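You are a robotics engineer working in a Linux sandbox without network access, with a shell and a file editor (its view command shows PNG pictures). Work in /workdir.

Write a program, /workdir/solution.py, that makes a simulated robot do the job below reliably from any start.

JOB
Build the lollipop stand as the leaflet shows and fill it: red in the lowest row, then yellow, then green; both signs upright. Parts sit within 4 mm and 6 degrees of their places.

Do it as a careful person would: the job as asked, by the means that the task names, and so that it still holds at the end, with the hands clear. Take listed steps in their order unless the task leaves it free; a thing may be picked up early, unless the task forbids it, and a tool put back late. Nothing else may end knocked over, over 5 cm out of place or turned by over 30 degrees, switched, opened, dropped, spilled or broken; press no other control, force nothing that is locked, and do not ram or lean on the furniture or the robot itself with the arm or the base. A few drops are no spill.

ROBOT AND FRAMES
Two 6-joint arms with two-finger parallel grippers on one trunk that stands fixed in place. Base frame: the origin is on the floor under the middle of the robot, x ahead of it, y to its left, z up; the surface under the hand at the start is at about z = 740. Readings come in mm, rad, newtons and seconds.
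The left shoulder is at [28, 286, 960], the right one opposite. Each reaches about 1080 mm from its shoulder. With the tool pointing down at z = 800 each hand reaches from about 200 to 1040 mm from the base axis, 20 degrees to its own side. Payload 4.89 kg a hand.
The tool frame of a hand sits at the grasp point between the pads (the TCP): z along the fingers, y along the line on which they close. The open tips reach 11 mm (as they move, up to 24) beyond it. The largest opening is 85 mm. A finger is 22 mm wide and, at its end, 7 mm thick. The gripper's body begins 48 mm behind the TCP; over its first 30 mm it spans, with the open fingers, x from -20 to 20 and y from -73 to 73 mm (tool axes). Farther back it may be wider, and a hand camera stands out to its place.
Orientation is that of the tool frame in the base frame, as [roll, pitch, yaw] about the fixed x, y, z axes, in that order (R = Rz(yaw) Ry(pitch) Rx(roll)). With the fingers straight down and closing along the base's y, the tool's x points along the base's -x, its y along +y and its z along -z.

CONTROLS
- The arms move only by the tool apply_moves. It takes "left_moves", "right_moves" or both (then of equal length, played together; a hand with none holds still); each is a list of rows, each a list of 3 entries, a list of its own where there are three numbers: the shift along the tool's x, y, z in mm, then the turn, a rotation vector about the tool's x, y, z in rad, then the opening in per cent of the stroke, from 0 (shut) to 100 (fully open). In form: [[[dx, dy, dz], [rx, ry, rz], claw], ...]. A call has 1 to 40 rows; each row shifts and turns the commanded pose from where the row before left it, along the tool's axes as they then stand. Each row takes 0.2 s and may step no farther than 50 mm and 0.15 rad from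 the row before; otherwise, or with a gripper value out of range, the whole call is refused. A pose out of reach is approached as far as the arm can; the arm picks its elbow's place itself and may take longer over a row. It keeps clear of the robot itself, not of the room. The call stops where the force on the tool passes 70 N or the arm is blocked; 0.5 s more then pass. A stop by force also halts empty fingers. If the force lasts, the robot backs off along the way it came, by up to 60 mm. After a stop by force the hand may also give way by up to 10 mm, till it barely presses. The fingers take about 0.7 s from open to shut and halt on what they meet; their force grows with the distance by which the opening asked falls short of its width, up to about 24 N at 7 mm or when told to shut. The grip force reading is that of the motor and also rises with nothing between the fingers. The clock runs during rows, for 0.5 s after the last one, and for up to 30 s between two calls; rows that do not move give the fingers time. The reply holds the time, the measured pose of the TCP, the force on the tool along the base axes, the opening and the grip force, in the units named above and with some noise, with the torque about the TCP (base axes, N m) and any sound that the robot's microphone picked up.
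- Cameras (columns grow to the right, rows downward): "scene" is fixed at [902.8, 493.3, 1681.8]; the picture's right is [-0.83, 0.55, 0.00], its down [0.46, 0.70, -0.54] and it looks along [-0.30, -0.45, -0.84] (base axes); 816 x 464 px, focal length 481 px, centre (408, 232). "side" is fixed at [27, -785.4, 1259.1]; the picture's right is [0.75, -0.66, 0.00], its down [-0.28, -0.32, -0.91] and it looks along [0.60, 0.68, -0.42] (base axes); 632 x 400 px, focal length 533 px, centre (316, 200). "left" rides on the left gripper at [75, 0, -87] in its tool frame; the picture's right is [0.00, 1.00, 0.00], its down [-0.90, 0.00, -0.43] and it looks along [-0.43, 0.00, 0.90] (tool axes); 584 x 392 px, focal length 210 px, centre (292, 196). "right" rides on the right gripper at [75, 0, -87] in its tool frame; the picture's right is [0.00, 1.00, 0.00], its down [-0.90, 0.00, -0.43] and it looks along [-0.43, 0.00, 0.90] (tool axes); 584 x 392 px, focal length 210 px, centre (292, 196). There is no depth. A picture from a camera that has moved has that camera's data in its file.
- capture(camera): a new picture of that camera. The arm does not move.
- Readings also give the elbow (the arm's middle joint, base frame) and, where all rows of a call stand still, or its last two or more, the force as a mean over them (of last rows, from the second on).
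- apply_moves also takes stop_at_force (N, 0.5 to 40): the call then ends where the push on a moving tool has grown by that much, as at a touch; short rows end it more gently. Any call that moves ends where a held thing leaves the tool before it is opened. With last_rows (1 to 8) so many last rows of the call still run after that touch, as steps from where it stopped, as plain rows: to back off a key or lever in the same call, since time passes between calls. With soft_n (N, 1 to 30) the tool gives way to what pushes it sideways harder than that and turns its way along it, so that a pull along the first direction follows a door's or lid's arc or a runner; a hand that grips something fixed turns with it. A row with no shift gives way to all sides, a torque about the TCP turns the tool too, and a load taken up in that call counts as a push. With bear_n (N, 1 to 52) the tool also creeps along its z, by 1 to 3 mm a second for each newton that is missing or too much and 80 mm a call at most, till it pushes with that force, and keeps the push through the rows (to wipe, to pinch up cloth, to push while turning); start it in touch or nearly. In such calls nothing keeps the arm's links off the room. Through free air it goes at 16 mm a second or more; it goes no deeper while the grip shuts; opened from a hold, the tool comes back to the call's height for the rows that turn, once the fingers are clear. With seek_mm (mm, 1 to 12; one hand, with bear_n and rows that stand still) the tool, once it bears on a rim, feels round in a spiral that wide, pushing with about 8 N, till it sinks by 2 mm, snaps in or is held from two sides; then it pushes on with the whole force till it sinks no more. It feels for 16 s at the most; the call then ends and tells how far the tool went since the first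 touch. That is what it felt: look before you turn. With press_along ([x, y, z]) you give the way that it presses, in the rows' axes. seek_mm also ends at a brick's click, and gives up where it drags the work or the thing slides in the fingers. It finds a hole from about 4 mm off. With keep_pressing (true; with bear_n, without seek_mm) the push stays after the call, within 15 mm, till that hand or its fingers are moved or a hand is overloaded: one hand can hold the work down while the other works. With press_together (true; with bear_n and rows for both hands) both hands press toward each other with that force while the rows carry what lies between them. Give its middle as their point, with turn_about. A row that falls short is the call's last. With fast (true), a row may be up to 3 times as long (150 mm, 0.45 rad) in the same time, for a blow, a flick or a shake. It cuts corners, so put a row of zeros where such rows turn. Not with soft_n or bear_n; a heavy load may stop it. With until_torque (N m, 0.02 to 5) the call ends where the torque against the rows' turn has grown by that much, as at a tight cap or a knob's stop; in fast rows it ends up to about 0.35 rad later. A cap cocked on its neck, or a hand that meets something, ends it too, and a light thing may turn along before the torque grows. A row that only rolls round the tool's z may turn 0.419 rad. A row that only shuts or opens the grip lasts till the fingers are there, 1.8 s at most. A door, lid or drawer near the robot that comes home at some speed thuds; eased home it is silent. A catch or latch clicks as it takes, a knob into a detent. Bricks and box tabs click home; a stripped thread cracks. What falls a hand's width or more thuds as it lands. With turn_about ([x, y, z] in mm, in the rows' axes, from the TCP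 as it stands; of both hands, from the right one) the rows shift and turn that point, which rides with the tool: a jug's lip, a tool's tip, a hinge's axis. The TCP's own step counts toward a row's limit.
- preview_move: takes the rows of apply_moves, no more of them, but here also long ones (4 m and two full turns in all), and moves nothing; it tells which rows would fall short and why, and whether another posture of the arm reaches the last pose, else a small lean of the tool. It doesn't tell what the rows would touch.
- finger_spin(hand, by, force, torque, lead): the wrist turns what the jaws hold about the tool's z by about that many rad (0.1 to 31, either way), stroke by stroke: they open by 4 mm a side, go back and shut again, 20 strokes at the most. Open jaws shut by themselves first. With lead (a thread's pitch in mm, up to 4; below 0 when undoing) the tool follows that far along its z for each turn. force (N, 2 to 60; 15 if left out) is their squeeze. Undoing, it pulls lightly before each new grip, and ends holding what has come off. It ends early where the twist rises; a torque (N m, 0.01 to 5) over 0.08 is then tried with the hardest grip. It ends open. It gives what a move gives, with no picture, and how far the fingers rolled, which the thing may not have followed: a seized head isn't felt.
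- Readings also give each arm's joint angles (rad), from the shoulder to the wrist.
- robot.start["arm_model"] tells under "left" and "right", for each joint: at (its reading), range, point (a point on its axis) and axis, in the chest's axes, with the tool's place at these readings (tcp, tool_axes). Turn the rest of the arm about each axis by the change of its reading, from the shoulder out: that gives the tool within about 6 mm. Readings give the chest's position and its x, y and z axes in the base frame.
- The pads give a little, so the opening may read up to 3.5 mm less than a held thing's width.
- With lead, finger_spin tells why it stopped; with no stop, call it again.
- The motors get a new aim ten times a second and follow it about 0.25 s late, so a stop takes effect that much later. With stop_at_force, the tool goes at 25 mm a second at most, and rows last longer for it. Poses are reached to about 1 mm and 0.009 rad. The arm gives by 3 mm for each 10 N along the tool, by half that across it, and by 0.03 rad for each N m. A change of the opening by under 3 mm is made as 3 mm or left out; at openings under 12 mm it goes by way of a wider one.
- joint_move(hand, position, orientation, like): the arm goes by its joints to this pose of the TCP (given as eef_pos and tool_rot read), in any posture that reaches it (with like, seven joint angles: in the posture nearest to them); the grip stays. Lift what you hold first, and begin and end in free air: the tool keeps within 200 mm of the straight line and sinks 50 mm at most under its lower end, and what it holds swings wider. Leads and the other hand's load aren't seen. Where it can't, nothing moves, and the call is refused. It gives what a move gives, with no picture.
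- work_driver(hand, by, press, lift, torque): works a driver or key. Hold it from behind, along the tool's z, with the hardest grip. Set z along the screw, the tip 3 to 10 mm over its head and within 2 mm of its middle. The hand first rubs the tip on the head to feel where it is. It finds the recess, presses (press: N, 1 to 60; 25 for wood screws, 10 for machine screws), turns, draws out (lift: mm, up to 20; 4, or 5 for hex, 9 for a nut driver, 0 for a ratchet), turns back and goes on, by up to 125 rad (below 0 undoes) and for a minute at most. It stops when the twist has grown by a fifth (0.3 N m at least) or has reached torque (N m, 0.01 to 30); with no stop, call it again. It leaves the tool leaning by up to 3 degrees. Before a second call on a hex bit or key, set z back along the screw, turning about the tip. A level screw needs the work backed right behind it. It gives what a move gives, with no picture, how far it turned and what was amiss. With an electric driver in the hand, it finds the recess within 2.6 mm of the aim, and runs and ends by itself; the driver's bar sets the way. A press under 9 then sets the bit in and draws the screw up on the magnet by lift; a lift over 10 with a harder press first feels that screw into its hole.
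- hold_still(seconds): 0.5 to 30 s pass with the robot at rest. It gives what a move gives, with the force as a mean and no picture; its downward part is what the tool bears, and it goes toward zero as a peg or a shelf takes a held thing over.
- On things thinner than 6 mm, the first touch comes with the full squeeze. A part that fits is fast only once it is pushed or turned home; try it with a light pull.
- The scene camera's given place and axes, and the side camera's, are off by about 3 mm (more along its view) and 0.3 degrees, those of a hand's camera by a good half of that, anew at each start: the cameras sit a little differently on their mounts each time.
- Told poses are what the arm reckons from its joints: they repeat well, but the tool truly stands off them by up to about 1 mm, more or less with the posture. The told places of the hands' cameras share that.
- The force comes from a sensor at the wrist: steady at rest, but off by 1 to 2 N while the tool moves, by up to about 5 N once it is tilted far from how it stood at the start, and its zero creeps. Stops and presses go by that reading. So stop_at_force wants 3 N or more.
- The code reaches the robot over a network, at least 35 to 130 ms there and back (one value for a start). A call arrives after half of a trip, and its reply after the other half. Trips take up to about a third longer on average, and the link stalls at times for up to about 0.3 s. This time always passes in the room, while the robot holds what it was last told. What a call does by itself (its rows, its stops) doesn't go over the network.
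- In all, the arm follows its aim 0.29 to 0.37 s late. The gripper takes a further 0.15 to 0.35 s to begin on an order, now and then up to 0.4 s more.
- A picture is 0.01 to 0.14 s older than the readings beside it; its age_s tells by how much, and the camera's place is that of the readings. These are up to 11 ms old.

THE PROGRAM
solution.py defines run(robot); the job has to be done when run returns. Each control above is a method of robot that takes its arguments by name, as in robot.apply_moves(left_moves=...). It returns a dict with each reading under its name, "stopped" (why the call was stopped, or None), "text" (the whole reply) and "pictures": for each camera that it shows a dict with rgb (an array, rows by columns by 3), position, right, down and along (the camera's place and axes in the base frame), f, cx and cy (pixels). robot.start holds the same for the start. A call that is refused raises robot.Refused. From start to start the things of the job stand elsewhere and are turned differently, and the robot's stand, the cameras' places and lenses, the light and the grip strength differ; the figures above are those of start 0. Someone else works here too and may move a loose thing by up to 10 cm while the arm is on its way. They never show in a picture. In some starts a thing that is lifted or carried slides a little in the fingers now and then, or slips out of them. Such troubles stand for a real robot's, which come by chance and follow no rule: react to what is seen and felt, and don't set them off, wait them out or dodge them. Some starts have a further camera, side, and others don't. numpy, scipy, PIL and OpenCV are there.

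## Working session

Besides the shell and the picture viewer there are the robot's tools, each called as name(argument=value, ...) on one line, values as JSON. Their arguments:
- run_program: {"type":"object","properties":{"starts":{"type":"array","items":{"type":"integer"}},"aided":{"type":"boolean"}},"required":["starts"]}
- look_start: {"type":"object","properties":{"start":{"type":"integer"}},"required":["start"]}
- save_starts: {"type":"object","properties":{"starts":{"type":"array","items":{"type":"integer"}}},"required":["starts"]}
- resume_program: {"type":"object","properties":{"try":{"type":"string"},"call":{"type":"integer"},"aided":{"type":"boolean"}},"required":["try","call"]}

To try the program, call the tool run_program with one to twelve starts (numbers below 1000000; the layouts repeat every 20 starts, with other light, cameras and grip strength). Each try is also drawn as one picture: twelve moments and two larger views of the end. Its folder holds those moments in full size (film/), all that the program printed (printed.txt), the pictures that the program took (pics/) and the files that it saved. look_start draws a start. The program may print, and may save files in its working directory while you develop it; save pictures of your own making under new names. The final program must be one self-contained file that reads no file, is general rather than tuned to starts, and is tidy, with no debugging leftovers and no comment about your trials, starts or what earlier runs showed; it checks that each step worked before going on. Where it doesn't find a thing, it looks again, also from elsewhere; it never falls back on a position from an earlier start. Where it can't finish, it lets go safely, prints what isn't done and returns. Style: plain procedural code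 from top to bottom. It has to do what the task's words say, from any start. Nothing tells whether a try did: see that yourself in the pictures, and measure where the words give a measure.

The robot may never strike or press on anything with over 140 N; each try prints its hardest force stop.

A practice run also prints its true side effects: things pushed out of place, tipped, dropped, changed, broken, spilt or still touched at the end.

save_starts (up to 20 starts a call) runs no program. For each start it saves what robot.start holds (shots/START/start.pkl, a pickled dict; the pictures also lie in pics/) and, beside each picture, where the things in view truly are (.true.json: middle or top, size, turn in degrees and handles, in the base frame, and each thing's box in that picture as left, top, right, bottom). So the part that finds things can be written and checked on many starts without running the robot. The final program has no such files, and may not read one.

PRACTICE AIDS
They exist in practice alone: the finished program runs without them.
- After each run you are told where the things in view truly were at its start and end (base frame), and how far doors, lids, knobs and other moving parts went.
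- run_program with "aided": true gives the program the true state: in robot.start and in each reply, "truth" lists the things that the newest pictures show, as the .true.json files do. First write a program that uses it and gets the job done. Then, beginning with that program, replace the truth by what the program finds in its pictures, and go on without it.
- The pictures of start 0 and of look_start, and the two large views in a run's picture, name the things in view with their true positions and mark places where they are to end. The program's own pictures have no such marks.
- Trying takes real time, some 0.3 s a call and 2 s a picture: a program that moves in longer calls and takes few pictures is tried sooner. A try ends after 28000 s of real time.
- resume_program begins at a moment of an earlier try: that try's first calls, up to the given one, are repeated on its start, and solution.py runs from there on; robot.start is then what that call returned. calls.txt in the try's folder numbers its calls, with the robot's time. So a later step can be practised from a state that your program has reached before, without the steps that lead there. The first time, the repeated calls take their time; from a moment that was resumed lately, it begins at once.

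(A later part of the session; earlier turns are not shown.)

```bash
cd /workdir && cat p4.py dbg.py
```

```text
# ---------------------------------------------------------------- moving and looking

class Setback(Exception):
    """A step did not go as it should."""


SIDES = ("left", "right")
OTHER = {"left": "right", "right": "left"}
REST = {"left": lying(400, 600, 180, 1100) @ DOWN, "right": lying(400, -600, 180, 1100) @ DOWN}
TABLE_TOP = boxed([box(0, 1300, -900, 900, TABLE - 200, TABLE)])

hands = {}    # for each side: its pose, its opening, what it holds, and what is known of its camera
things = {}   # where each thing is believed to be
seats = {}    # for each thing that is in its place: its frame on the base
racked = []   # the parts that have not yet been taken from the rack
fallen = []   # the parts that were found lying anyhow
snags = []    # tool poses at which a grasp failed


def solids_of(name, T):
    if kind_of(name) in COLOURS:
        return [solid(T, radius=BALL), solid(T @ shift(z=STICK / 2), (0, 0, STICK / 2 - 1), STICK_RADIUS)]
    return boxed(pieces_of(name, T))


def surroundings(side, but=None, world=None):
    """The solids of all things but one, and of the other arm, which rests unless it holds something."""
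    other = hands[OTHER[side]]
    arm = arm_solids(OTHER[side], other["pose"] if other["holds"] else REST[OTHER[side]], 85)
    return arm + [s for name, T in (world or things).items() if name != but for s in solids_of(name, T)]


def load_of(name, grasp):
    """A held thing in the tool frame; a flat part together with the room into which it may slide."""
    sags = (0, 25) if kind_of(name) in PAINT and abs(grasp[1, 1]) > 0.9 else (0,)
    return [s for sag in sags for s in solids_of(name, inverse(grasp) @ shift(z=-sag))]


def note(reply):
    for side, hand in hands.items():
        hand["pose"] = frame(reply[side + "_eef_pos"], Rotation.from_euler("xyz", reply[side + "_tool_rot"]).as_matrix())
        hand["gap"] = reply[side + "_finger_gap"]
        if hand["holds"]:
            things[hand["holds"]] = hand["pose"] @ inverse(hand["grasp"])


def drive(robot, side, poses, opening=None, **options):
    """Leads a hand through poses; returns why it was stopped, or None."""
    hand = hands[side]
    hand["opening"] = hand["opening"] if opening is None else opening
    poses = [T for before, after in zip([hand["pose"]] + poses, poses) for T in line(before, after, 49, 8.4)]
    for first in range(0, len(poses), 40):
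        rows, aim = [], hand["pose"]
        for T in poses[first:first + 40]:
            step, aim = inverse(aim) @ T, T
            rows.append([step[:3, 3].tolist(), Rotation.from_matrix(step[:3, :3]).as_rotvec().tolist(), hand["opening"] / 0.85])
        reply = robot.apply_moves(**{side + "_moves": rows}, **options)
        note(reply)
        log(side, len(rows), options, reply, aim)  # dbg
        if hand["holds"] and hand["opening"] == 0 and hand["gap"] < hand["width"] - 2.5:
            hand["holds"] = None
            raise Setback("it slipped out of the fingers")
        if reply["stopped"]:
            return reply["stopped"]
    return None


def slide(robot, side, goal, step=44.0, opening=None, **options):
    return drive(robot, side, line(hands[side]["pose"], goal, step), opening, **options)


def grip(robot, side, opening):
    drive(robot, side, [hands[side]["pose"]], opening)
    return hands[side]["gap"]


def go(robot, side, goal, opening=None):
    """Takes a hand to a pose by a clear way, after the other hand has made room."""
    hand, other = hands[side], hands[OTHER[side]]
    if goal is not REST[side] and not other["holds"] and apart(other["pose"], REST[OTHER[side]])[0] > 15:
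        go(robot, OTHER[side], REST[OTHER[side]], 85)
    load = load_of(hand["holds"], hand["grasp"]) if hand["holds"] else ()
    way = route(side, hand["pose"], goal, hand["gap"], TABLE_TOP + surroundings(side, hand["holds"]), load)
    if way is None:
        raise Setback("there is no clear way")
    stop = drive(robot, side, way, opening)
    if not stop and 1.5 < sum(apart(hand["pose"], goal)) < 25:
        stop = slide(robot, side, goal)
    if stop or sum(apart(hand["pose"], goal)) > 6:
        raise Setback(f"the arm did not get there ({stop})")


def camera_frame(picture):
    u, _, w = np.linalg.svd(np.array([picture["right"], picture["down"], picture["along"]], float).T)
    return frame(picture["position"], u @ w)


def take_picture(robot, side):
    hand, reply = hands[side], robot.capture(camera=side)
    picture = reply["pictures"][side]
    told = camera_frame(picture)
    view = {"side": side, "rgb": picture["rgb"].astype(np.float32) / hand["tint"], "channels": {},
            "at": told @ hand["correction"], "tool": told @ inverse(hand["mount"]),
            "f": picture["f"], "centre": np.array([picture["cx"], picture["cy"]]) - 0.5}
    view["open"] = free_of(view, [carry(view["tool"], piece) for piece in hand_outline(hand["gap"])])
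    snap(view, reply)  # dbg
    return view


def look(robot, side, point, azimuths, slope, distance):
    """Pictures of a point from each azimuth that can be reached, at about a slope from the vertical."""
    views = []
    for azimuth in azimuths:
        poses = np.array([lying(*point[:2], azimuth + swing, point[2]) @ turn("y", slope * share) @ shift(z=distance + extra)
                          @ turn("z", roll) @ turn("y", -11) @ DOWN @ shift(-75, 0, 87)
                          for share, swing, extra in ((1, 0, 0), (1, 15, 0), (1, -15, 0), (0.6, 0, 0), (0.6, 0, 50))
                          for roll in (0, 60, -60, 120, -120, 180)])
        obstacles = TABLE_TOP + surroundings(side)
        for pose in poses[clearance(side, poses, 85, obstacles) > 20][:4]:
            if route(side, hands[side]["pose"], pose, 85, obstacles):
                go(robot, side, pose, 85)
                views.append(take_picture(robot, side))
                break
    return views


def by_reach(point):
    return sorted(SIDES, key=lambda side: np.linalg.norm(point - SHOULDER * MIRROR[side]))


def survey(robot, attempt):
    """Pictures of the whole table from above, from other places at each attempt."""
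    offset = ((0, 0), (-30, 45), (10, -45), (-60, 0))[attempt % 4]
    stations = {"left": ((560, 260, 15), (740, 260, 0)), "right": ((560, -400, 15), (740, -400, 0), (740, -100, 0), (560, -100, 15))}
    views = []
    for side in sorted(SIDES, key=lambda side: -apart(hands[side]["pose"], REST[side])[0]):
        for x, y, lean in stations[side]:
            go(robot, side, lying(x + offset[0], y + offset[1], 180, 1060) @ turn("y", -lean) @ DOWN, 85)
            views.append(take_picture(robot, side))
    return views


# ---------------------------------------------------------------- learning where things are

FLAT = np.array([1, 1, 0, 0, 0, 0.25])
WIDE = (12, 6, 3, 2.5)


def loose(kind):
    return [name for name in things if kind_of(name) == kind and name not in seats]


def set_base(T):
    things["base"] = T
    things.update({name: T @ seat for name, seat in seats.items()})


def others(*names):
    """The pieces of all things that may hide something, but for the named ones."""
    return [piece for name, T in things.items() if name not in (*names, "base", "leaflet") for piece in pieces_of(name, T)]


def calibrate(robot, side):
    """Sees the base from four sides, which shows how the hand's camera really sits."""
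    base, views = things["base"], []
    for swing in (-125, -45, 45, 125):
        azimuth = heading(base[:3, 3] - SHOULDER * MIRROR[side]) + 180 + swing
        poses = np.array([lying(*base[:2, 3], azimuth + change, 940) @ shift(-40) @ DOWN for change in (0, 15, -15, 30, -30)])
        for pose in poses[clearance(side, poses, 85, surroundings(side), margin=3) > 15][:1]:
            go(robot, side, pose, 85)
            views.append(take_picture(robot, side))
    base, share, correction = fit_outline([(view, SHAPES["base"], "dark") for view in views], base, 20 * FLAT, WIDE,
                                          camera=[1.2, 1.2, 2, 0.15, 0.15, 0.15])
    LOG("cal", side, round(share, 2), six(correction), six(base))  # dbg
    if share < 0.55:
        raise Setback("the base is not where it was seen")
    set_base(base)
    return views, correction


def face_base(views):
    """Turns the base's frame so that its front is at the slot of the price plate."""
    def slot_depth(base):
        points = carry(base @ PLATE_SEAT, [[(x, y, 12) for x in range(-36, 37, 6)] for y in (-7, 0, 7)])
        shades = np.array([sample(channel(view, "shade"), project(view, points)[0], np.nan) for view in views])
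        return np.nanmedian(shades[:, 1] - np.maximum(shades[:, 0], shades[:, 2]))

    LOG("slot", [slot_depth(things["base"] @ turn("z", yaw)) for yaw in (0, 180)])  # dbg
    set_base(max((things["base"] @ turn("z", yaw) for yaw in (0, 180)), key=slot_depth))


def find_rack(views):
    score, rack = search(views, rack_probes(racked), range(0, 360, 3), cell=4)[0]
    LOG("rack", round(score, 2), six(rack))  # dbg
    if score < 0.45:
        raise Setback("the rack is not to be seen")
    things["rack"] = rack
    things.update({name: rack @ IN_RACK[name] for name in racked})


def uncovered(view, name):
    """A picture without what may hide an upright flat part or look like it, and without its foot."""
    local, half = inverse(things[name]), np.abs(SHAPES[kind_of(name)])[..., 0].max()
    front = np.sign(carry(local, view["at"][:3, 3])[1])
    hiding = [piece for other, at in things.items() if other not in (name, "base", "rack", "leaflet") for piece in pieces_of(other, at)
              if kind_of(other) == kind_of(name) or (front * carry(local, piece)[:, 1]).max() > 0]
    return without(view, hiding + [carry(things[name], box(-half - 3, half + 3, -4, 4, -10, 13))])


def fit_base(views, spread=2, reaches=(8, 4, 2.5)):
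    """The base's frame as its outline and those of the cheeks on it show it, and the share that was met."""
    sights = [(without(view, others()), SHAPES["base"], "dark") for view in views]
    sights += [(uncovered(view, name), pieces_of(name, seat), "blue") for name, seat in seats.items() if kind_of(name) == "cheek" for view in views]
    base, share, _ = fit_outline(sights, things["base"], spread * FLAT, reaches)
    LOG("base", len(views), round(share, 2), six(inverse(things["base"]) @ base), off("base", base))  # dbg
    return base, share


def find_block(views):
    score, block = search(views, rim_probes("is wood", 75, 95, 28, 1, 9), range(0, 180, 4), cell=4)[0]
    LOG("block", round(score, 2), six(block))  # dbg
    if score < 0.55:
        raise Setback("the block is not to be seen")
    things["block"] = fit_dots(views, BLOCK_HOLES, block, "shade", 2.5, 20 * FLAT, 10)[0]


def find_base(views):
    """Finds the base again: where it was, or else anywhere on the table."""
    old = things["base"]
    base, share = fit_base(views, 4)
    if share < 0.5:
        set_base(search(views, base_probes(), heading(old[:3, 0]) + np.arange(-60, 61, 3))[0][1])
        base, share = fit_base(views, 10, WIDE)
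    set_base(base if share >= 0.5 else old)
    if share < 0.5:
        raise Setback("the base is not to be seen")


def renew(kind, frames):
    """Replaces what is believed of the loose things of a kind."""
    for name in loose(kind):
        del things[name]
    for T in frames:
        things[next(f"{kind} {n}" for n in itertools.count(1) if f"{kind} {n}" not in things)] = T


def find_rails(views):
    """Notes the loose rails; returns whether all were found."""
    taken, found = [things[name] for name in seats if kind_of(name) == "rail"], []
    if len(taken) == 3:
        return True
    guesses = [things[name] for name in loose("rail")] + [things["base"] @ seat for seat in RAIL_SEATS if seats]
    for T in guesses + [T for _, T in search(views, rail_probes(), range(0, 180, 2), count=12, spacing=15)]:
        T, rings = fit_dots(views, RAIL_HOLES, T, "blue", 6, 6 * FLAT, 5)
        LOG("rail 0", rings, six(T))  # dbg
        clear = all(nearness(np.array([solids_of("rail", T)]), solids_of("rail", other))[0] > -8 for other in found + taken)
        if rings >= 4 and clear:
            found.append(T)
        if len(found + taken) == 3:
            break
    renew("rail", found)
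    return len(found + taken) == 3


def find_fallen(robot, name, views):
    """Finds a part that may lie anyhow: roughly in the pictures of the table, then from close by."""
    kind = kind_of(name)
    alike = [other for other in things if other != name and (kind == "rail" or kind_of(other) not in ("base", "rack", "block"))]
    hiding = [piece for other in alike if other != "base" for piece in pieces_of(other, things[other])]
    views = [without(view, hiding) for view in views]
    things[name], score = hunt(views, kind)
    LOG("hunt", name, round(score, 2), six(things[name]))  # dbg
    middle = carry(things[name], middle_of(name))
    close = look(robot, by_reach(middle)[0], middle, heading(things[name][:3, 0]) + np.array([55, 125, 235, 305]), 40, 270)
    close = [without(view, hiding) for view in close]
    T, score = hunt(views + close, kind)
    if kind == "rail":
        rolled = [fit_dots(close, RAIL_HOLES, T @ turned(name, "x", roll), "blue", 6, (5, 5, 5, 3, 3, 3)) for roll in (180, 0, 90, -90, 45, -45)]
        T = max(rolled, key=lambda fit: fit[1] * (fit[1] >= 3))[0] if max(fit[1] for fit in rolled) >= 3 else T @ turned(name, "x", 180)
        LOG("rolls", [fit[1] for fit in rolled])  # dbg
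    elif kind != "cheek":
        T = print_upward(close, kind, T)
    LOG("hunt", name, round(score, 2), six(T), T[2, :3].round(2).tolist(), off(name, T))  # dbg
    if score < 0.3:
        del things[name]
        raise Setback("it is not to be seen")
    things[name] = T
    fallen.append(name)


def find_lollipops(views, colour):
    """Notes the loose lollipops of a colour; returns whether all were found."""
    planted = [name for name in seats if kind_of(name) == colour]
    taken = [things[name][:3, 3] for name in planted]
    signs = [s for name in ("plate", "sign") if name in things for s in solids_of(name, things[name])]
    views = [without(view, [piece for name in planted for piece in pieces_of(name, things[name])], 3) for view in views]
    balls, found = find_balls(views, colour, WORK_AREA, (13, 27, 41, 60, 80)), []
    if seats:
        balls += find_balls(views, colour, np.repeat(things["base"][:2, 3], 2) + [-150, 150, -150, 150], range(70, 180, 13))
    for _, centre in sorted(balls, key=lambda ball: -ball[0]):
        known = taken + [T[:3, 3] for _, T in found]
        if sum(score > 1 for score, _ in found) + len(taken) >= 4:
            break
        if centre[0] > things["leaflet"][0, 3] + 20 or any(np.linalg.norm(centre - other) < 20 for other in known):
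            continue
        if signs and nearness(np.array([[solid(shift(*centre))]]), signs)[0] < 8:
            continue
        T, wrapper, stick = spot_lollipop(views, colour, centre)
        LOG(colour, centre, T[:3, 3], np.round(T[:3, 2], 2).tolist(), round(wrapper, 2), round(stick, 2))  # dbg
        if wrapper > 0.75 and stick > 0.15 and all(np.linalg.norm(T[:3, 3] - other) > 20 for other in known):
            found.append((wrapper + 0.3 * stick, T))
    renew(colour, [T for _, T in sorted(found, key=lambda entry: -entry[0])[:4 - len(taken)]])
    return len(found) + len(taken) >= 4


def learn_table(robot, attempt):
    """Finds all things, and the tint and the true place of each hand's camera."""
    things.clear()
    for hand in hands.values():
        hand.update(tint=np.ones(3, np.float32), correction=np.eye(4))
    views = survey(robot, attempt)
    for side in SIDES:
        hands[side]["tint"] = table_tint([view for view in views if view["side"] == side])
    views = [dict(view, rgb=view["rgb"] / hands[view["side"]]["tint"]) for view in views]
    for name, probes, yaws, cell in (("leaflet", leaflet_probes(), range(-9, 10, 3), 4), ("base", base_probes(), range(0, 180, 3), 3)):
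        score, things[name] = search(views, probes, yaws, cell=cell)[0]
        LOG(name, round(score, 2), six(things[name]))  # dbg
        if score < 0.55:
            raise Setback(f"the {name} is not to be seen")
    racked[:] = IN_RACK
    find_rack(views)
    for side in sorted(SIDES, key=lambda side: -apart(hands[side]["pose"], REST[side])[0]):
        close, correction = calibrate(robot, side)
        hands[side]["correction"] = correction
        views = [dict(view, at=view["at"] @ correction) if view["side"] == side else view for view in views + close]
    face_base(views)
    find_block(views)
    if not all([find_rails(views)] + [find_lollipops(views, colour) for colour in COLOURS]):
        raise Setback("not all rails and lollipops are to be seen")

import json
LAST={}; META=[]
def LOG(*a):
    with open('log.txt','a') as f: print(*a,file=f)
np.set_printoptions(precision=1, suppress=True, linewidth=200)
def six(T):
    return np.concatenate([T[:3, 3], Rotation.from_matrix(T[:3, :3]).as_rotvec(degrees=True)])
def log(side, n, options, reply, aim):
    h = hands[side]; LAST['r']=reply; LAST['n']=LAST.get('n',0)+1
    o={k:v for k,v in options.items() if k!='press_along'}
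    LOG(f"   .{LAST['n']} {side[0]} t{reply['time']:.0f} n{n} {o or ''} at{h['pose'][:3,3]} err{six(inverse(aim) @ h['pose'])} F{reply[side + '_wrist_force']} gap{h['gap']}",
          reply['stopped'] or '', [l for l in reply['text'].split('\n') if 'sound' in l.lower() or 'seek' in l.lower()] or '')
def truths(reply=None):
    t=(reply or LAST['r']).get('truth') or []
    return t['things'] if isinstance(t,dict) else t
def snap(view, reply):
    import sys
    LAST['n']=LAST.get('n',0)+1; LAST['p']=reply
    f=sys._getframe(2); who=f.f_code.co_name+'<'+f.f_back.f_code.co_name
    h=hands[view['side']]
    LOG(f"   #{LAST['n']} picture {len(META)} {who}")
    META.append(dict(n=LAST['n'],side=view['side'],who=who,at=view['at'].tolist(),tool=view['tool'].tolist(),gap=h['gap'],tint=h['tint'].tolist(),holds=h['holds'],
        things={k:v.round(4).tolist() for k,v in things.items()},seats=list(seats),truth=[{a:x[a] for a in('name','centre','yaw','tilt')} for x in truths(reply)]))
    with open('meta.jsonl','a') as g: g.write(json.dumps(META[-1])+'\n')
TRUE={'cheek':('stepped cheek',80),'plate':('price plate',21),'rail':('white rail',12.5),'sign':('pink sign',47.5),'red':('strawberry lollipop',29),'yellow':('lemon lollipop',29),'base':('stand base',9),'green':('x',0)}
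def off(name,T):
    n,z=TRUE[kind_of(name)]; E=T@shift(z=z); c=[t for t in truths(LAST['p']) if t['name']==n]
    if not c: return ''
    x=min(c,key=lambda x:np.linalg.norm(x['centre']-E[:3,3]))
    return f"truth{carry(inverse(E),x['centre'])}t{x['tilt']}"
```

```bash
cd /workdir && cat p1.py p2.py
```

```text
"""Builds the lollipop stand in the leaflet's order and fills it. Lengths in mm, angles in degrees."""
import itertools

import cv2
import numpy as np
from scipy.optimize import least_squares
from scipy.spatial.transform import Rotation

# ---------------------------------------------------------------- frames

TABLE = 740.0
UP = np.array([0.0, 0.0, 1.0])


def unit(v):
    return v / np.linalg.norm(v, axis=-1, keepdims=True)


def frame(position=(0, 0, 0), rotation=np.eye(3)):
    T = np.eye(4)
    T[:3, :3], T[:3, 3] = rotation, position
    return T


def shift(x=0.0, y=0.0, z=0.0):
    return frame((x, y, z))


def turn(axis, degrees):
    i, j = {"x": (1, 2), "y": (2, 0), "z": (0, 1)}[axis]
    c, s = np.cos(np.radians(degrees)), np.sin(np.radians(degrees))
    T = np.eye(4)
    T[i, i], T[i, j], T[j, i], T[j, j] = c, -s, s, c
    return T


def nudge(six):
    """A frame from three shifts and a rotation vector in degrees."""
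    return frame(six[:3], cv2.Rodrigues(np.radians(np.asarray(six[3:], float)))[0])


def inverse(T):
    return frame(-T[:3, :3].T @ T[:3, 3], T[:3, :3].T)


def carry(T, points):
    return np.asarray(points, float) @ T[:3, :3].T + T[:3, 3]


def lying(x, y, yaw, z=TABLE):
    return shift(x, y, z) @ turn("z", yaw)


def pointing(position, direction):
    """A frame with z along a direction and x as nearly upward as it can be."""
    z = unit(np.asarray(direction, float))
    y = unit(np.cross(z, UP + [1e-3, 0, 0]))
    return frame(position, np.array([np.cross(y, z), y, z]).T)


def heading(v):
    return np.degrees(np.arctan2(v[1], v[0]))


def between(a, b):
    return np.degrees(np.arccos(np.clip(np.sum(unit(a) * unit(b), axis=-1), -1, 1)))


def apart(A, B):
    """Distance and angle between two frames."""
    cosine = (np.trace(A[:3, :3].T @ B[:3, :3]) - 1) / 2
    return np.linalg.norm(A[:3, 3] - B[:3, 3]), np.degrees(np.arccos(np.clip(cosine, -1, 1)))


def box(x0, x1, y0, y1, z0, z1):
    """The eight corners of a box; 4, 2 and 1 are the neighbours of corner 0 along x, y and z."""
    return np.array(list(itertools.product((x0, x1), (y0, y1), (z0, z1))), float)


# Tool pointing down, with its camera on the +x side.
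DOWN = turn("x", 180)
DIRECTIONS = np.array([(turn("z", a) @ turn("y", dip))[:3, 0] for dip in range(-39, 90, 3)
                       for a in np.arange(0, 360, 1.5 / np.cos(np.radians(dip)))])

# ---------------------------------------------------------------- the parts
# Each part has its origin under its middle. The base's x runs from front to back; the other parts
# have x along their length (a cheek's toward its low end) and y through their thickness.

SHAPES = {
    "base": [box(-94, 94, -122, 122, 0, 18)],
    "block": [box(-75, 75, -95, 95, 0, 28)],
    "rack": [box(-63, 63, -134, 134, 0, 18)],
    "rail": [box(-118, 118, -12, 12, 0, 25)],
    "plate": [box(-40, 40, -2, 2, 0, 38), box(-37, 37, -2, 2, 0, 42)],
    "sign": [box(-118, 118, -2, 2, 0, 85), box(-113, 113, -2, 2, 0, 90), box(-108, 108, -2, 2, 0, 95)],
    "cheek": [box(a, b, -3, 3, 0, top) for a, b, top in (
        (-72, -64.5, 160), (-59.5, -52, 160), (-72, -52, 140), (-72, -44.6, 85), (-72, -10, 78), (-19.4, -10, 85),
        (-72, -2.6, 61), (-72, 32, 54), (22.6, 32, 61), (-72, 39.4, 37), (-72, 72, 30), (64.6, 72, 37))],
    # The leaflet, from the middle of its foot, with its prop, the carton beside it and the wall behind it.
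    "leaflet": [carry(turn("y", 30), box(0, 6, -212, 212, 0, 308)), box(150, 260, -212, 212, 0, 268),
                box(-5, 260, -640, -212, 0, 125), box(205, 400, -1100, 900, 0, 900)],
}
COLOURS = ("green", "yellow", "red")
SHAPES.update({colour: [box(-11, 11, -11, 11, -12, 12), box(-2, 2, -2, 2, 12, 71)] for colour in COLOURS})
HOLES = (-69.0, -23.0, 23.0, 69.0)
BLOCK_HOLES = np.array([(x, y, 28.0) for x in (-50, 0, 50) for y in HOLES])
RAIL_HOLES = np.array([(x, 0.0, 25.0) for x in HOLES])
BALL, STICK, STICK_RADIUS, HOLE_DEPTH = 12.5, 71.0, 2.0, 17.0
WRAPPER = ((0, 12.0), (6, 8.3), (11, 4.8), (16, 3.3), (20, 4.5))

# Where the parts stand in the rack, and where they belong on the base.
IN_RACK = {
    "cheek 1": lying(-45, 40, 90, 6), "cheek 2": lying(1, 40, 90, 6),
    "plate": lying(-45, -85, 90, 6), "sign": lying(45, 0, 90, 6),
}
CHEEK_SEATS = [lying(9, y, 180, 6) for y in (-100, 100)]
PLATE_SEAT = lying(-81, 0, 90, 6)
RAIL_SEATS = [lying(x, 0, 90, z) for x, z in ((-43, 31), (-1, 55), (41, 79))]
SIGN_SEAT = lying(71, 0, 90, 136)


def kind_of(name):
    return name.split()[0]


def middle_of(name):
    corners = np.vstack(SHAPES[kind_of(name)])
    return (corners.min(0) + corners.max(0)) / 2


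def turned(name, axis, degrees):
    """A turn of a part about an axis through its middle."""
    return shift(*middle_of(name)) @ turn(axis, degrees) @ shift(*-middle_of(name))


def pieces_of(name, T):
    return [carry(T, piece) for piece in SHAPES[kind_of(name)]]


# ---------------------------------------------------------------- the hand

def tip_reach(gap):
    """How far the finger tips stand beyond the TCP at an opening."""
    return np.sqrt(57.15 ** 2 - (gap / 2 - 4.9) ** 2) - 32.4


def hand_outline(gap):
    """Convex pieces, in the tool frame, that cover the hand as its own camera sees it."""
    face, tip = gap / 2, tip_reach(gap)
    pieces = [box(-21, 21, -42, 42, -80, -47)]
    for side in (-1, 1):
        pad = box(-11, 11, face, face + 12, tip - 38, tip)
        link = np.vstack([box(-15, 15, face - 3, face + 33, tip - 52, tip - 38), box(-20, 20, 5, 72, -80, -60)])
        pieces += [pad * [1, side, 1], link * [1, side, 1]]
    return pieces

# ---------------------------------------------------------------- reach and clearance
# A solid is a row of 16 numbers: middle, axes, half sizes, and a radius by which the box is rounded out.

JOINT_RANGE = np.array([[-170, 61], [-95, 112], [7, 159], [-66, 271], [18, 147], [-175, 175]])
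SHOULDER = np.array([60.0, -420.0, 960.0])
MIRROR = {"right": np.array([1.0, 1.0, 1.0]), "left": np.array([1.0, -1.0, 1.0])}


def solid(T, half=(0, 0, 0), radius=0.0):
    return np.concatenate([T[:3, 3], T[:3, :3].ravel(), half, [radius]])


def boxed(pieces, radius=0.0):
    rows = []
    for corners in pieces:
        edges = corners[[4, 2, 1]] - corners[0]
        rows.append(solid(frame(corners.mean(0), unit(edges).T), np.linalg.norm(edges, axis=1) / 2, radius))
    return rows


def corners_of(body):
    half = body[12:15] + body[15]
    return carry(frame(body[:3], body[3:12].reshape(3, 3)), box(*np.ravel([-half, half], "F")))


def placed(poses, solids):
    """Solids carried along by each of some frames: an array of poses by solids by 16."""
    solids, R = np.asarray(solids), poses[:, None, :3, :3]
    middle = (R @ solids[:, :3, None])[..., 0] + poses[:, None, :3, 3]
    axes = (R @ solids[:, 3:12].reshape(-1, 3, 3)).reshape(len(poses), -1, 9)
    return np.concatenate([middle, axes, np.broadcast_to(solids[:, 12:], middle.shape[:2] + (4,))], -1)


def separation(a, b):
    """A lower bound of the distance within each pair of solids; below zero where they overlap."""
    Ra, Rb = a[:, 3:12].reshape(-1, 3, 3), b[:, 3:12].reshape(-1, 3, 3)
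    R = Ra.transpose(0, 2, 1) @ Rb
    t = np.einsum("nij,ni->nj", Ra, b[:, :3] - a[:, :3])
    back = np.einsum("nij,ni->nj", R, t)
    own, other = np.broadcast_to(np.eye(3), R.shape), R.transpose(0, 2, 1)
    nearest = [t - np.clip(t, -a[:, 12:15], a[:, 12:15]), np.einsum("nij,nj->ni", R, back - np.clip(back, -b[:, 12:15], b[:, 12:15]))]
    axes = np.concatenate([own, other, np.cross(own[:, :, None], other[:, None]).reshape(-1, 9, 3), np.stack(nearest, 1)], 1)
    length = np.linalg.norm(axes, axis=-1)
    gaps = np.abs(axes @ t[..., None]) - np.abs(axes) @ a[:, 12:15, None] - np.abs(axes @ R) @ b[:, 12:15, None]
    return np.where(length > 1e-6, gaps[..., 0] / (length + 1e-12), -99).max(1) - a[:, 15] - b[:, 15]


def nearness(moving, obstacles, far=30.0):
    """For each set of moving solids, the least distance to the obstacles, counted up to far."""
    obstacles = np.asarray(obstacles)
    flat = moving.reshape(-1, 16)
    size = np.linalg.norm(flat[:, 12:15], axis=1) + flat[:, 15] + far
    least, pairs = np.full(len(flat), far), []
    for k, obstacle in enumerate(obstacles):
        local = np.abs((flat[:, :3] - obstacle[:3]) @ obstacle[3:12].reshape(3, 3)) - obstacle[12:15]
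        near = np.flatnonzero((np.maximum(local, 0) ** 2).sum(1) < (size + obstacle[15]) ** 2)
        pairs.append(np.stack([near, np.full(len(near), k)]))
    i, k = np.hstack(pairs)
    np.minimum.at(least, i, separation(flat[i], obstacles[k]))
    return least.reshape(moving.shape[:2]).min(1)


def posture(side, poses):
    """The arm's joint angles at each tool pose, the degrees it has to spare there, and points along its links."""
    z, x = poses[:, :3, 2] * MIRROR[side], poses[:, :3, 0] * MIRROR[side]
    wrist = poses[:, :3, 3] * MIRROR[side] - 242.1 * z - SHOULDER
    radius = np.hypot(wrist[:, 0], wrist[:, 1])
    pan = np.arctan2(wrist[:, 1], wrist[:, 0]) - np.arcsin(133.8 / np.maximum(radius, 134))
    ahead = np.stack([np.cos(pan), np.sin(pan), 0 * pan], -1)
    across = np.cross(UP, ahead)
    link = unit(np.cross(z, across) + 1e-9)
    forearm_end = wrist - 100 * link
    out, up = (forearm_end * ahead).sum(1), forearm_end[:, 2]
    cosine = np.clip((out ** 2 + up ** 2 - 425 ** 2 - 392 ** 2) / (2 * 425 * 392), -1, 1)
    elbow = np.arccos(cosine)
    lift = np.arctan2(out, up) - np.arctan2(392 * np.sin(elbow), 425 + 392 * cosine)
    pitch = lift + elbow - np.arctan2(-link[:, 2], (link * ahead).sum(1))
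    roll = np.arctan2((x * np.cross(link, z)).sum(1), -(x * link).sum(1))
    joints = np.degrees(np.stack([pan, lift, elbow, pitch, np.arccos(np.clip((z * across).sum(1), -1, 1)), roll], -1))
    spare = np.column_stack([joints - JOINT_RANGE[:, 0], JOINT_RANGE[:, 1] - joints, (radius - 210) / 8]).min(1)
    elbow_at = 425 * (np.sin(lift)[:, None] * ahead + np.cos(lift)[:, None] * UP)
    forearm = [elbow_at + share * (forearm_end - 127 * across - elbow_at) for share in (0.4, 0.6, 0.8, 1.0)]
    points = np.stack([wrist + 55 * z, wrist, wrist - 25 * z, forearm_end, forearm_end - 60 * across] + forearm, 1)
    return joints, spare, (points + SHOULDER) * MIRROR[side]


def tool_pose(side, joints):
    pan, lift, elbow, pitch, tilt, roll = np.radians(joints)
    ahead = np.array([np.cos(pan), np.sin(pan), 0.0])
    across = np.cross(UP, ahead)
    upper, fore, link = (np.sin(a) * ahead + np.cos(a) * UP for a in (lift, lift + elbow, lift + elbow - pitch + np.pi / 2))
    z = np.cos(tilt) * across + np.sin(tilt) * np.cross(across, link)
    x = np.sin(roll) * np.cross(link, z) - np.cos(roll) * link
    position = SHOULDER + 425 * upper + 392 * fore + 133.8 * across + 100 * link + 242.1 * z
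    position, x, z = np.array([position, x, z]) * MIRROR[side]
    return frame(position, np.array([x, np.cross(z, x), z]).T)


def hand_solids(gap):
    """The hand in its tool frame; the farther from the finger tips, the more margin is built in."""
    face, tip = gap / 2, tip_reach(gap)
    solids = boxed([box(-20, 20, -70, 70, -92, -50), box(-57, -30, -23, 23, -123, -83), box(38, 105, -22, 22, -125, -82)], 2)
    solids.append(solid(shift(z=-150), (12, 12, 34), 29))
    for side in (1, -1):
        flip = [1, side, 1]
        solids += boxed([box(-11, 11, face, face + 7.5, tip - 38, tip) * flip, box(-7, 7, face, face + 12.5, tip - 38, tip - 5) * flip])
        solids += boxed([box(-14, 14, face - 2, face + 31, -36, tip - 38) * flip, box(-19, 19, 8, face / 2 + 52, -50, -34) * flip], 1)
    return solids


def arm_solids(side, pose, gap):
    return list(placed(pose[None], hand_solids(gap))[0]) + [solid(shift(*p), radius=70) for p in posture(side, pose[None])[2][0]]


def clearance(side, poses, gap, obstacles, load=(), margin=7):
    """How far hand, load and arm stay from the obstacles at each pose; -99 where the joints lack their margin."""
    poses = np.asarray(poses)
    _, spare, points = posture(side, poses)
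    reached, result = spare > margin, np.full(len(poses), -99.0)
    if reached.any():
        arm = np.tile(solid(np.eye(4), radius=58), (reached.sum(), points.shape[1], 1))
        arm[..., :3] = points[reached]
        result[reached] = nearness(np.hstack([placed(poses[reached], hand_solids(gap) + list(load)), arm]), obstacles)
    return result


def line(A, B, step=44.0, step_angle=7.5):
    """Poses from A (left out) straight to B."""
    swing = Rotation.from_matrix(B[:3, :3] @ A[:3, :3].T).as_rotvec(degrees=True)
    n = int(max(apart(A, B)[0] / step, np.linalg.norm(swing) / step_angle)) + 1
    return [frame(A[:3, 3] + share * (B[:3, 3] - A[:3, 3]), (nudge([0, 0, 0, *(share * swing)]) @ A)[:3, :3])
            for share in np.arange(1, n + 1) / n]


def sweep(side, A, B, step=44.0, step_angle=7.5):
    """Poses from A (left out) to B, with the joints turning evenly."""
    first, last = posture(side, np.array([A, B]))[0]
    coarse = [tool_pose(side, joints) for joints in np.linspace(first, last, 7)]
    longest = np.max([np.divide(apart(S, T), (step, step_angle)) for S, T in zip(coarse, coarse[1:])])
    return [tool_pose(side, joints) for joints in np.linspace(first, last, int(6 * longest) + 2)[1:]]


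def raised(side, T, height):
    """A pose lifted to a height, and drawn toward the shoulder or away from it as far as the arm needs."""
    inward = unit((SHOULDER * MIRROR[side] - T[:3, 3]) * [1, 1, 0])
    poses = np.array([shift(*(inward * d + UP * (height - T[2, 3]))) @ T for d in sorted(range(-160, 300, 20), key=abs)])
    joints, spare, _ = posture(side, poses)
    good = (spare > 3) & (joints[:, 2] > 24)
    return poses[np.argmax(good)] if height > T[2, 3] and good.any() else T


def route(side, start, goal, gap, obstacles, load=()):
    """The lowest way from pose to pose that stays clear, or None."""
    ends = clearance(side, [start, goal], gap, obstacles, load, -99) - 2
    margin = min(posture(side, start[None])[1][0], 3) - 2
    for height, move in itertools.product((0, 860, 920, 980, 1040, 1100, 1160), (line, lambda *poses: sweep(side, *poses))):
        A, B = raised(side, start, height), raised(side, goal, height)
        up, across, down = [start] + line(start, A, 15), move(A, B, 15, 4), line(B, goal, 15)
        poses = np.array(up + across + down)
        if np.abs(np.diff(posture(side, poses)[0], axis=0)).max() < 20:
            growing = [min(ends + 0.04 * np.array([sum(apart(T, A)), sum(apart(T, B))])) for T in across]
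            needed = np.minimum(15, [ends[0]] * len(up) + growing + [ends[1]] * len(down))
            if (clearance(side, poses, gap, obstacles, load, margin) > needed).all():
                way = line(start, A) + move(A, B) + line(B, goal)
                return [T for T, before in zip(way, [start] + way) if sum(apart(T, before)) > 0.01] or [goal]
    return None
```

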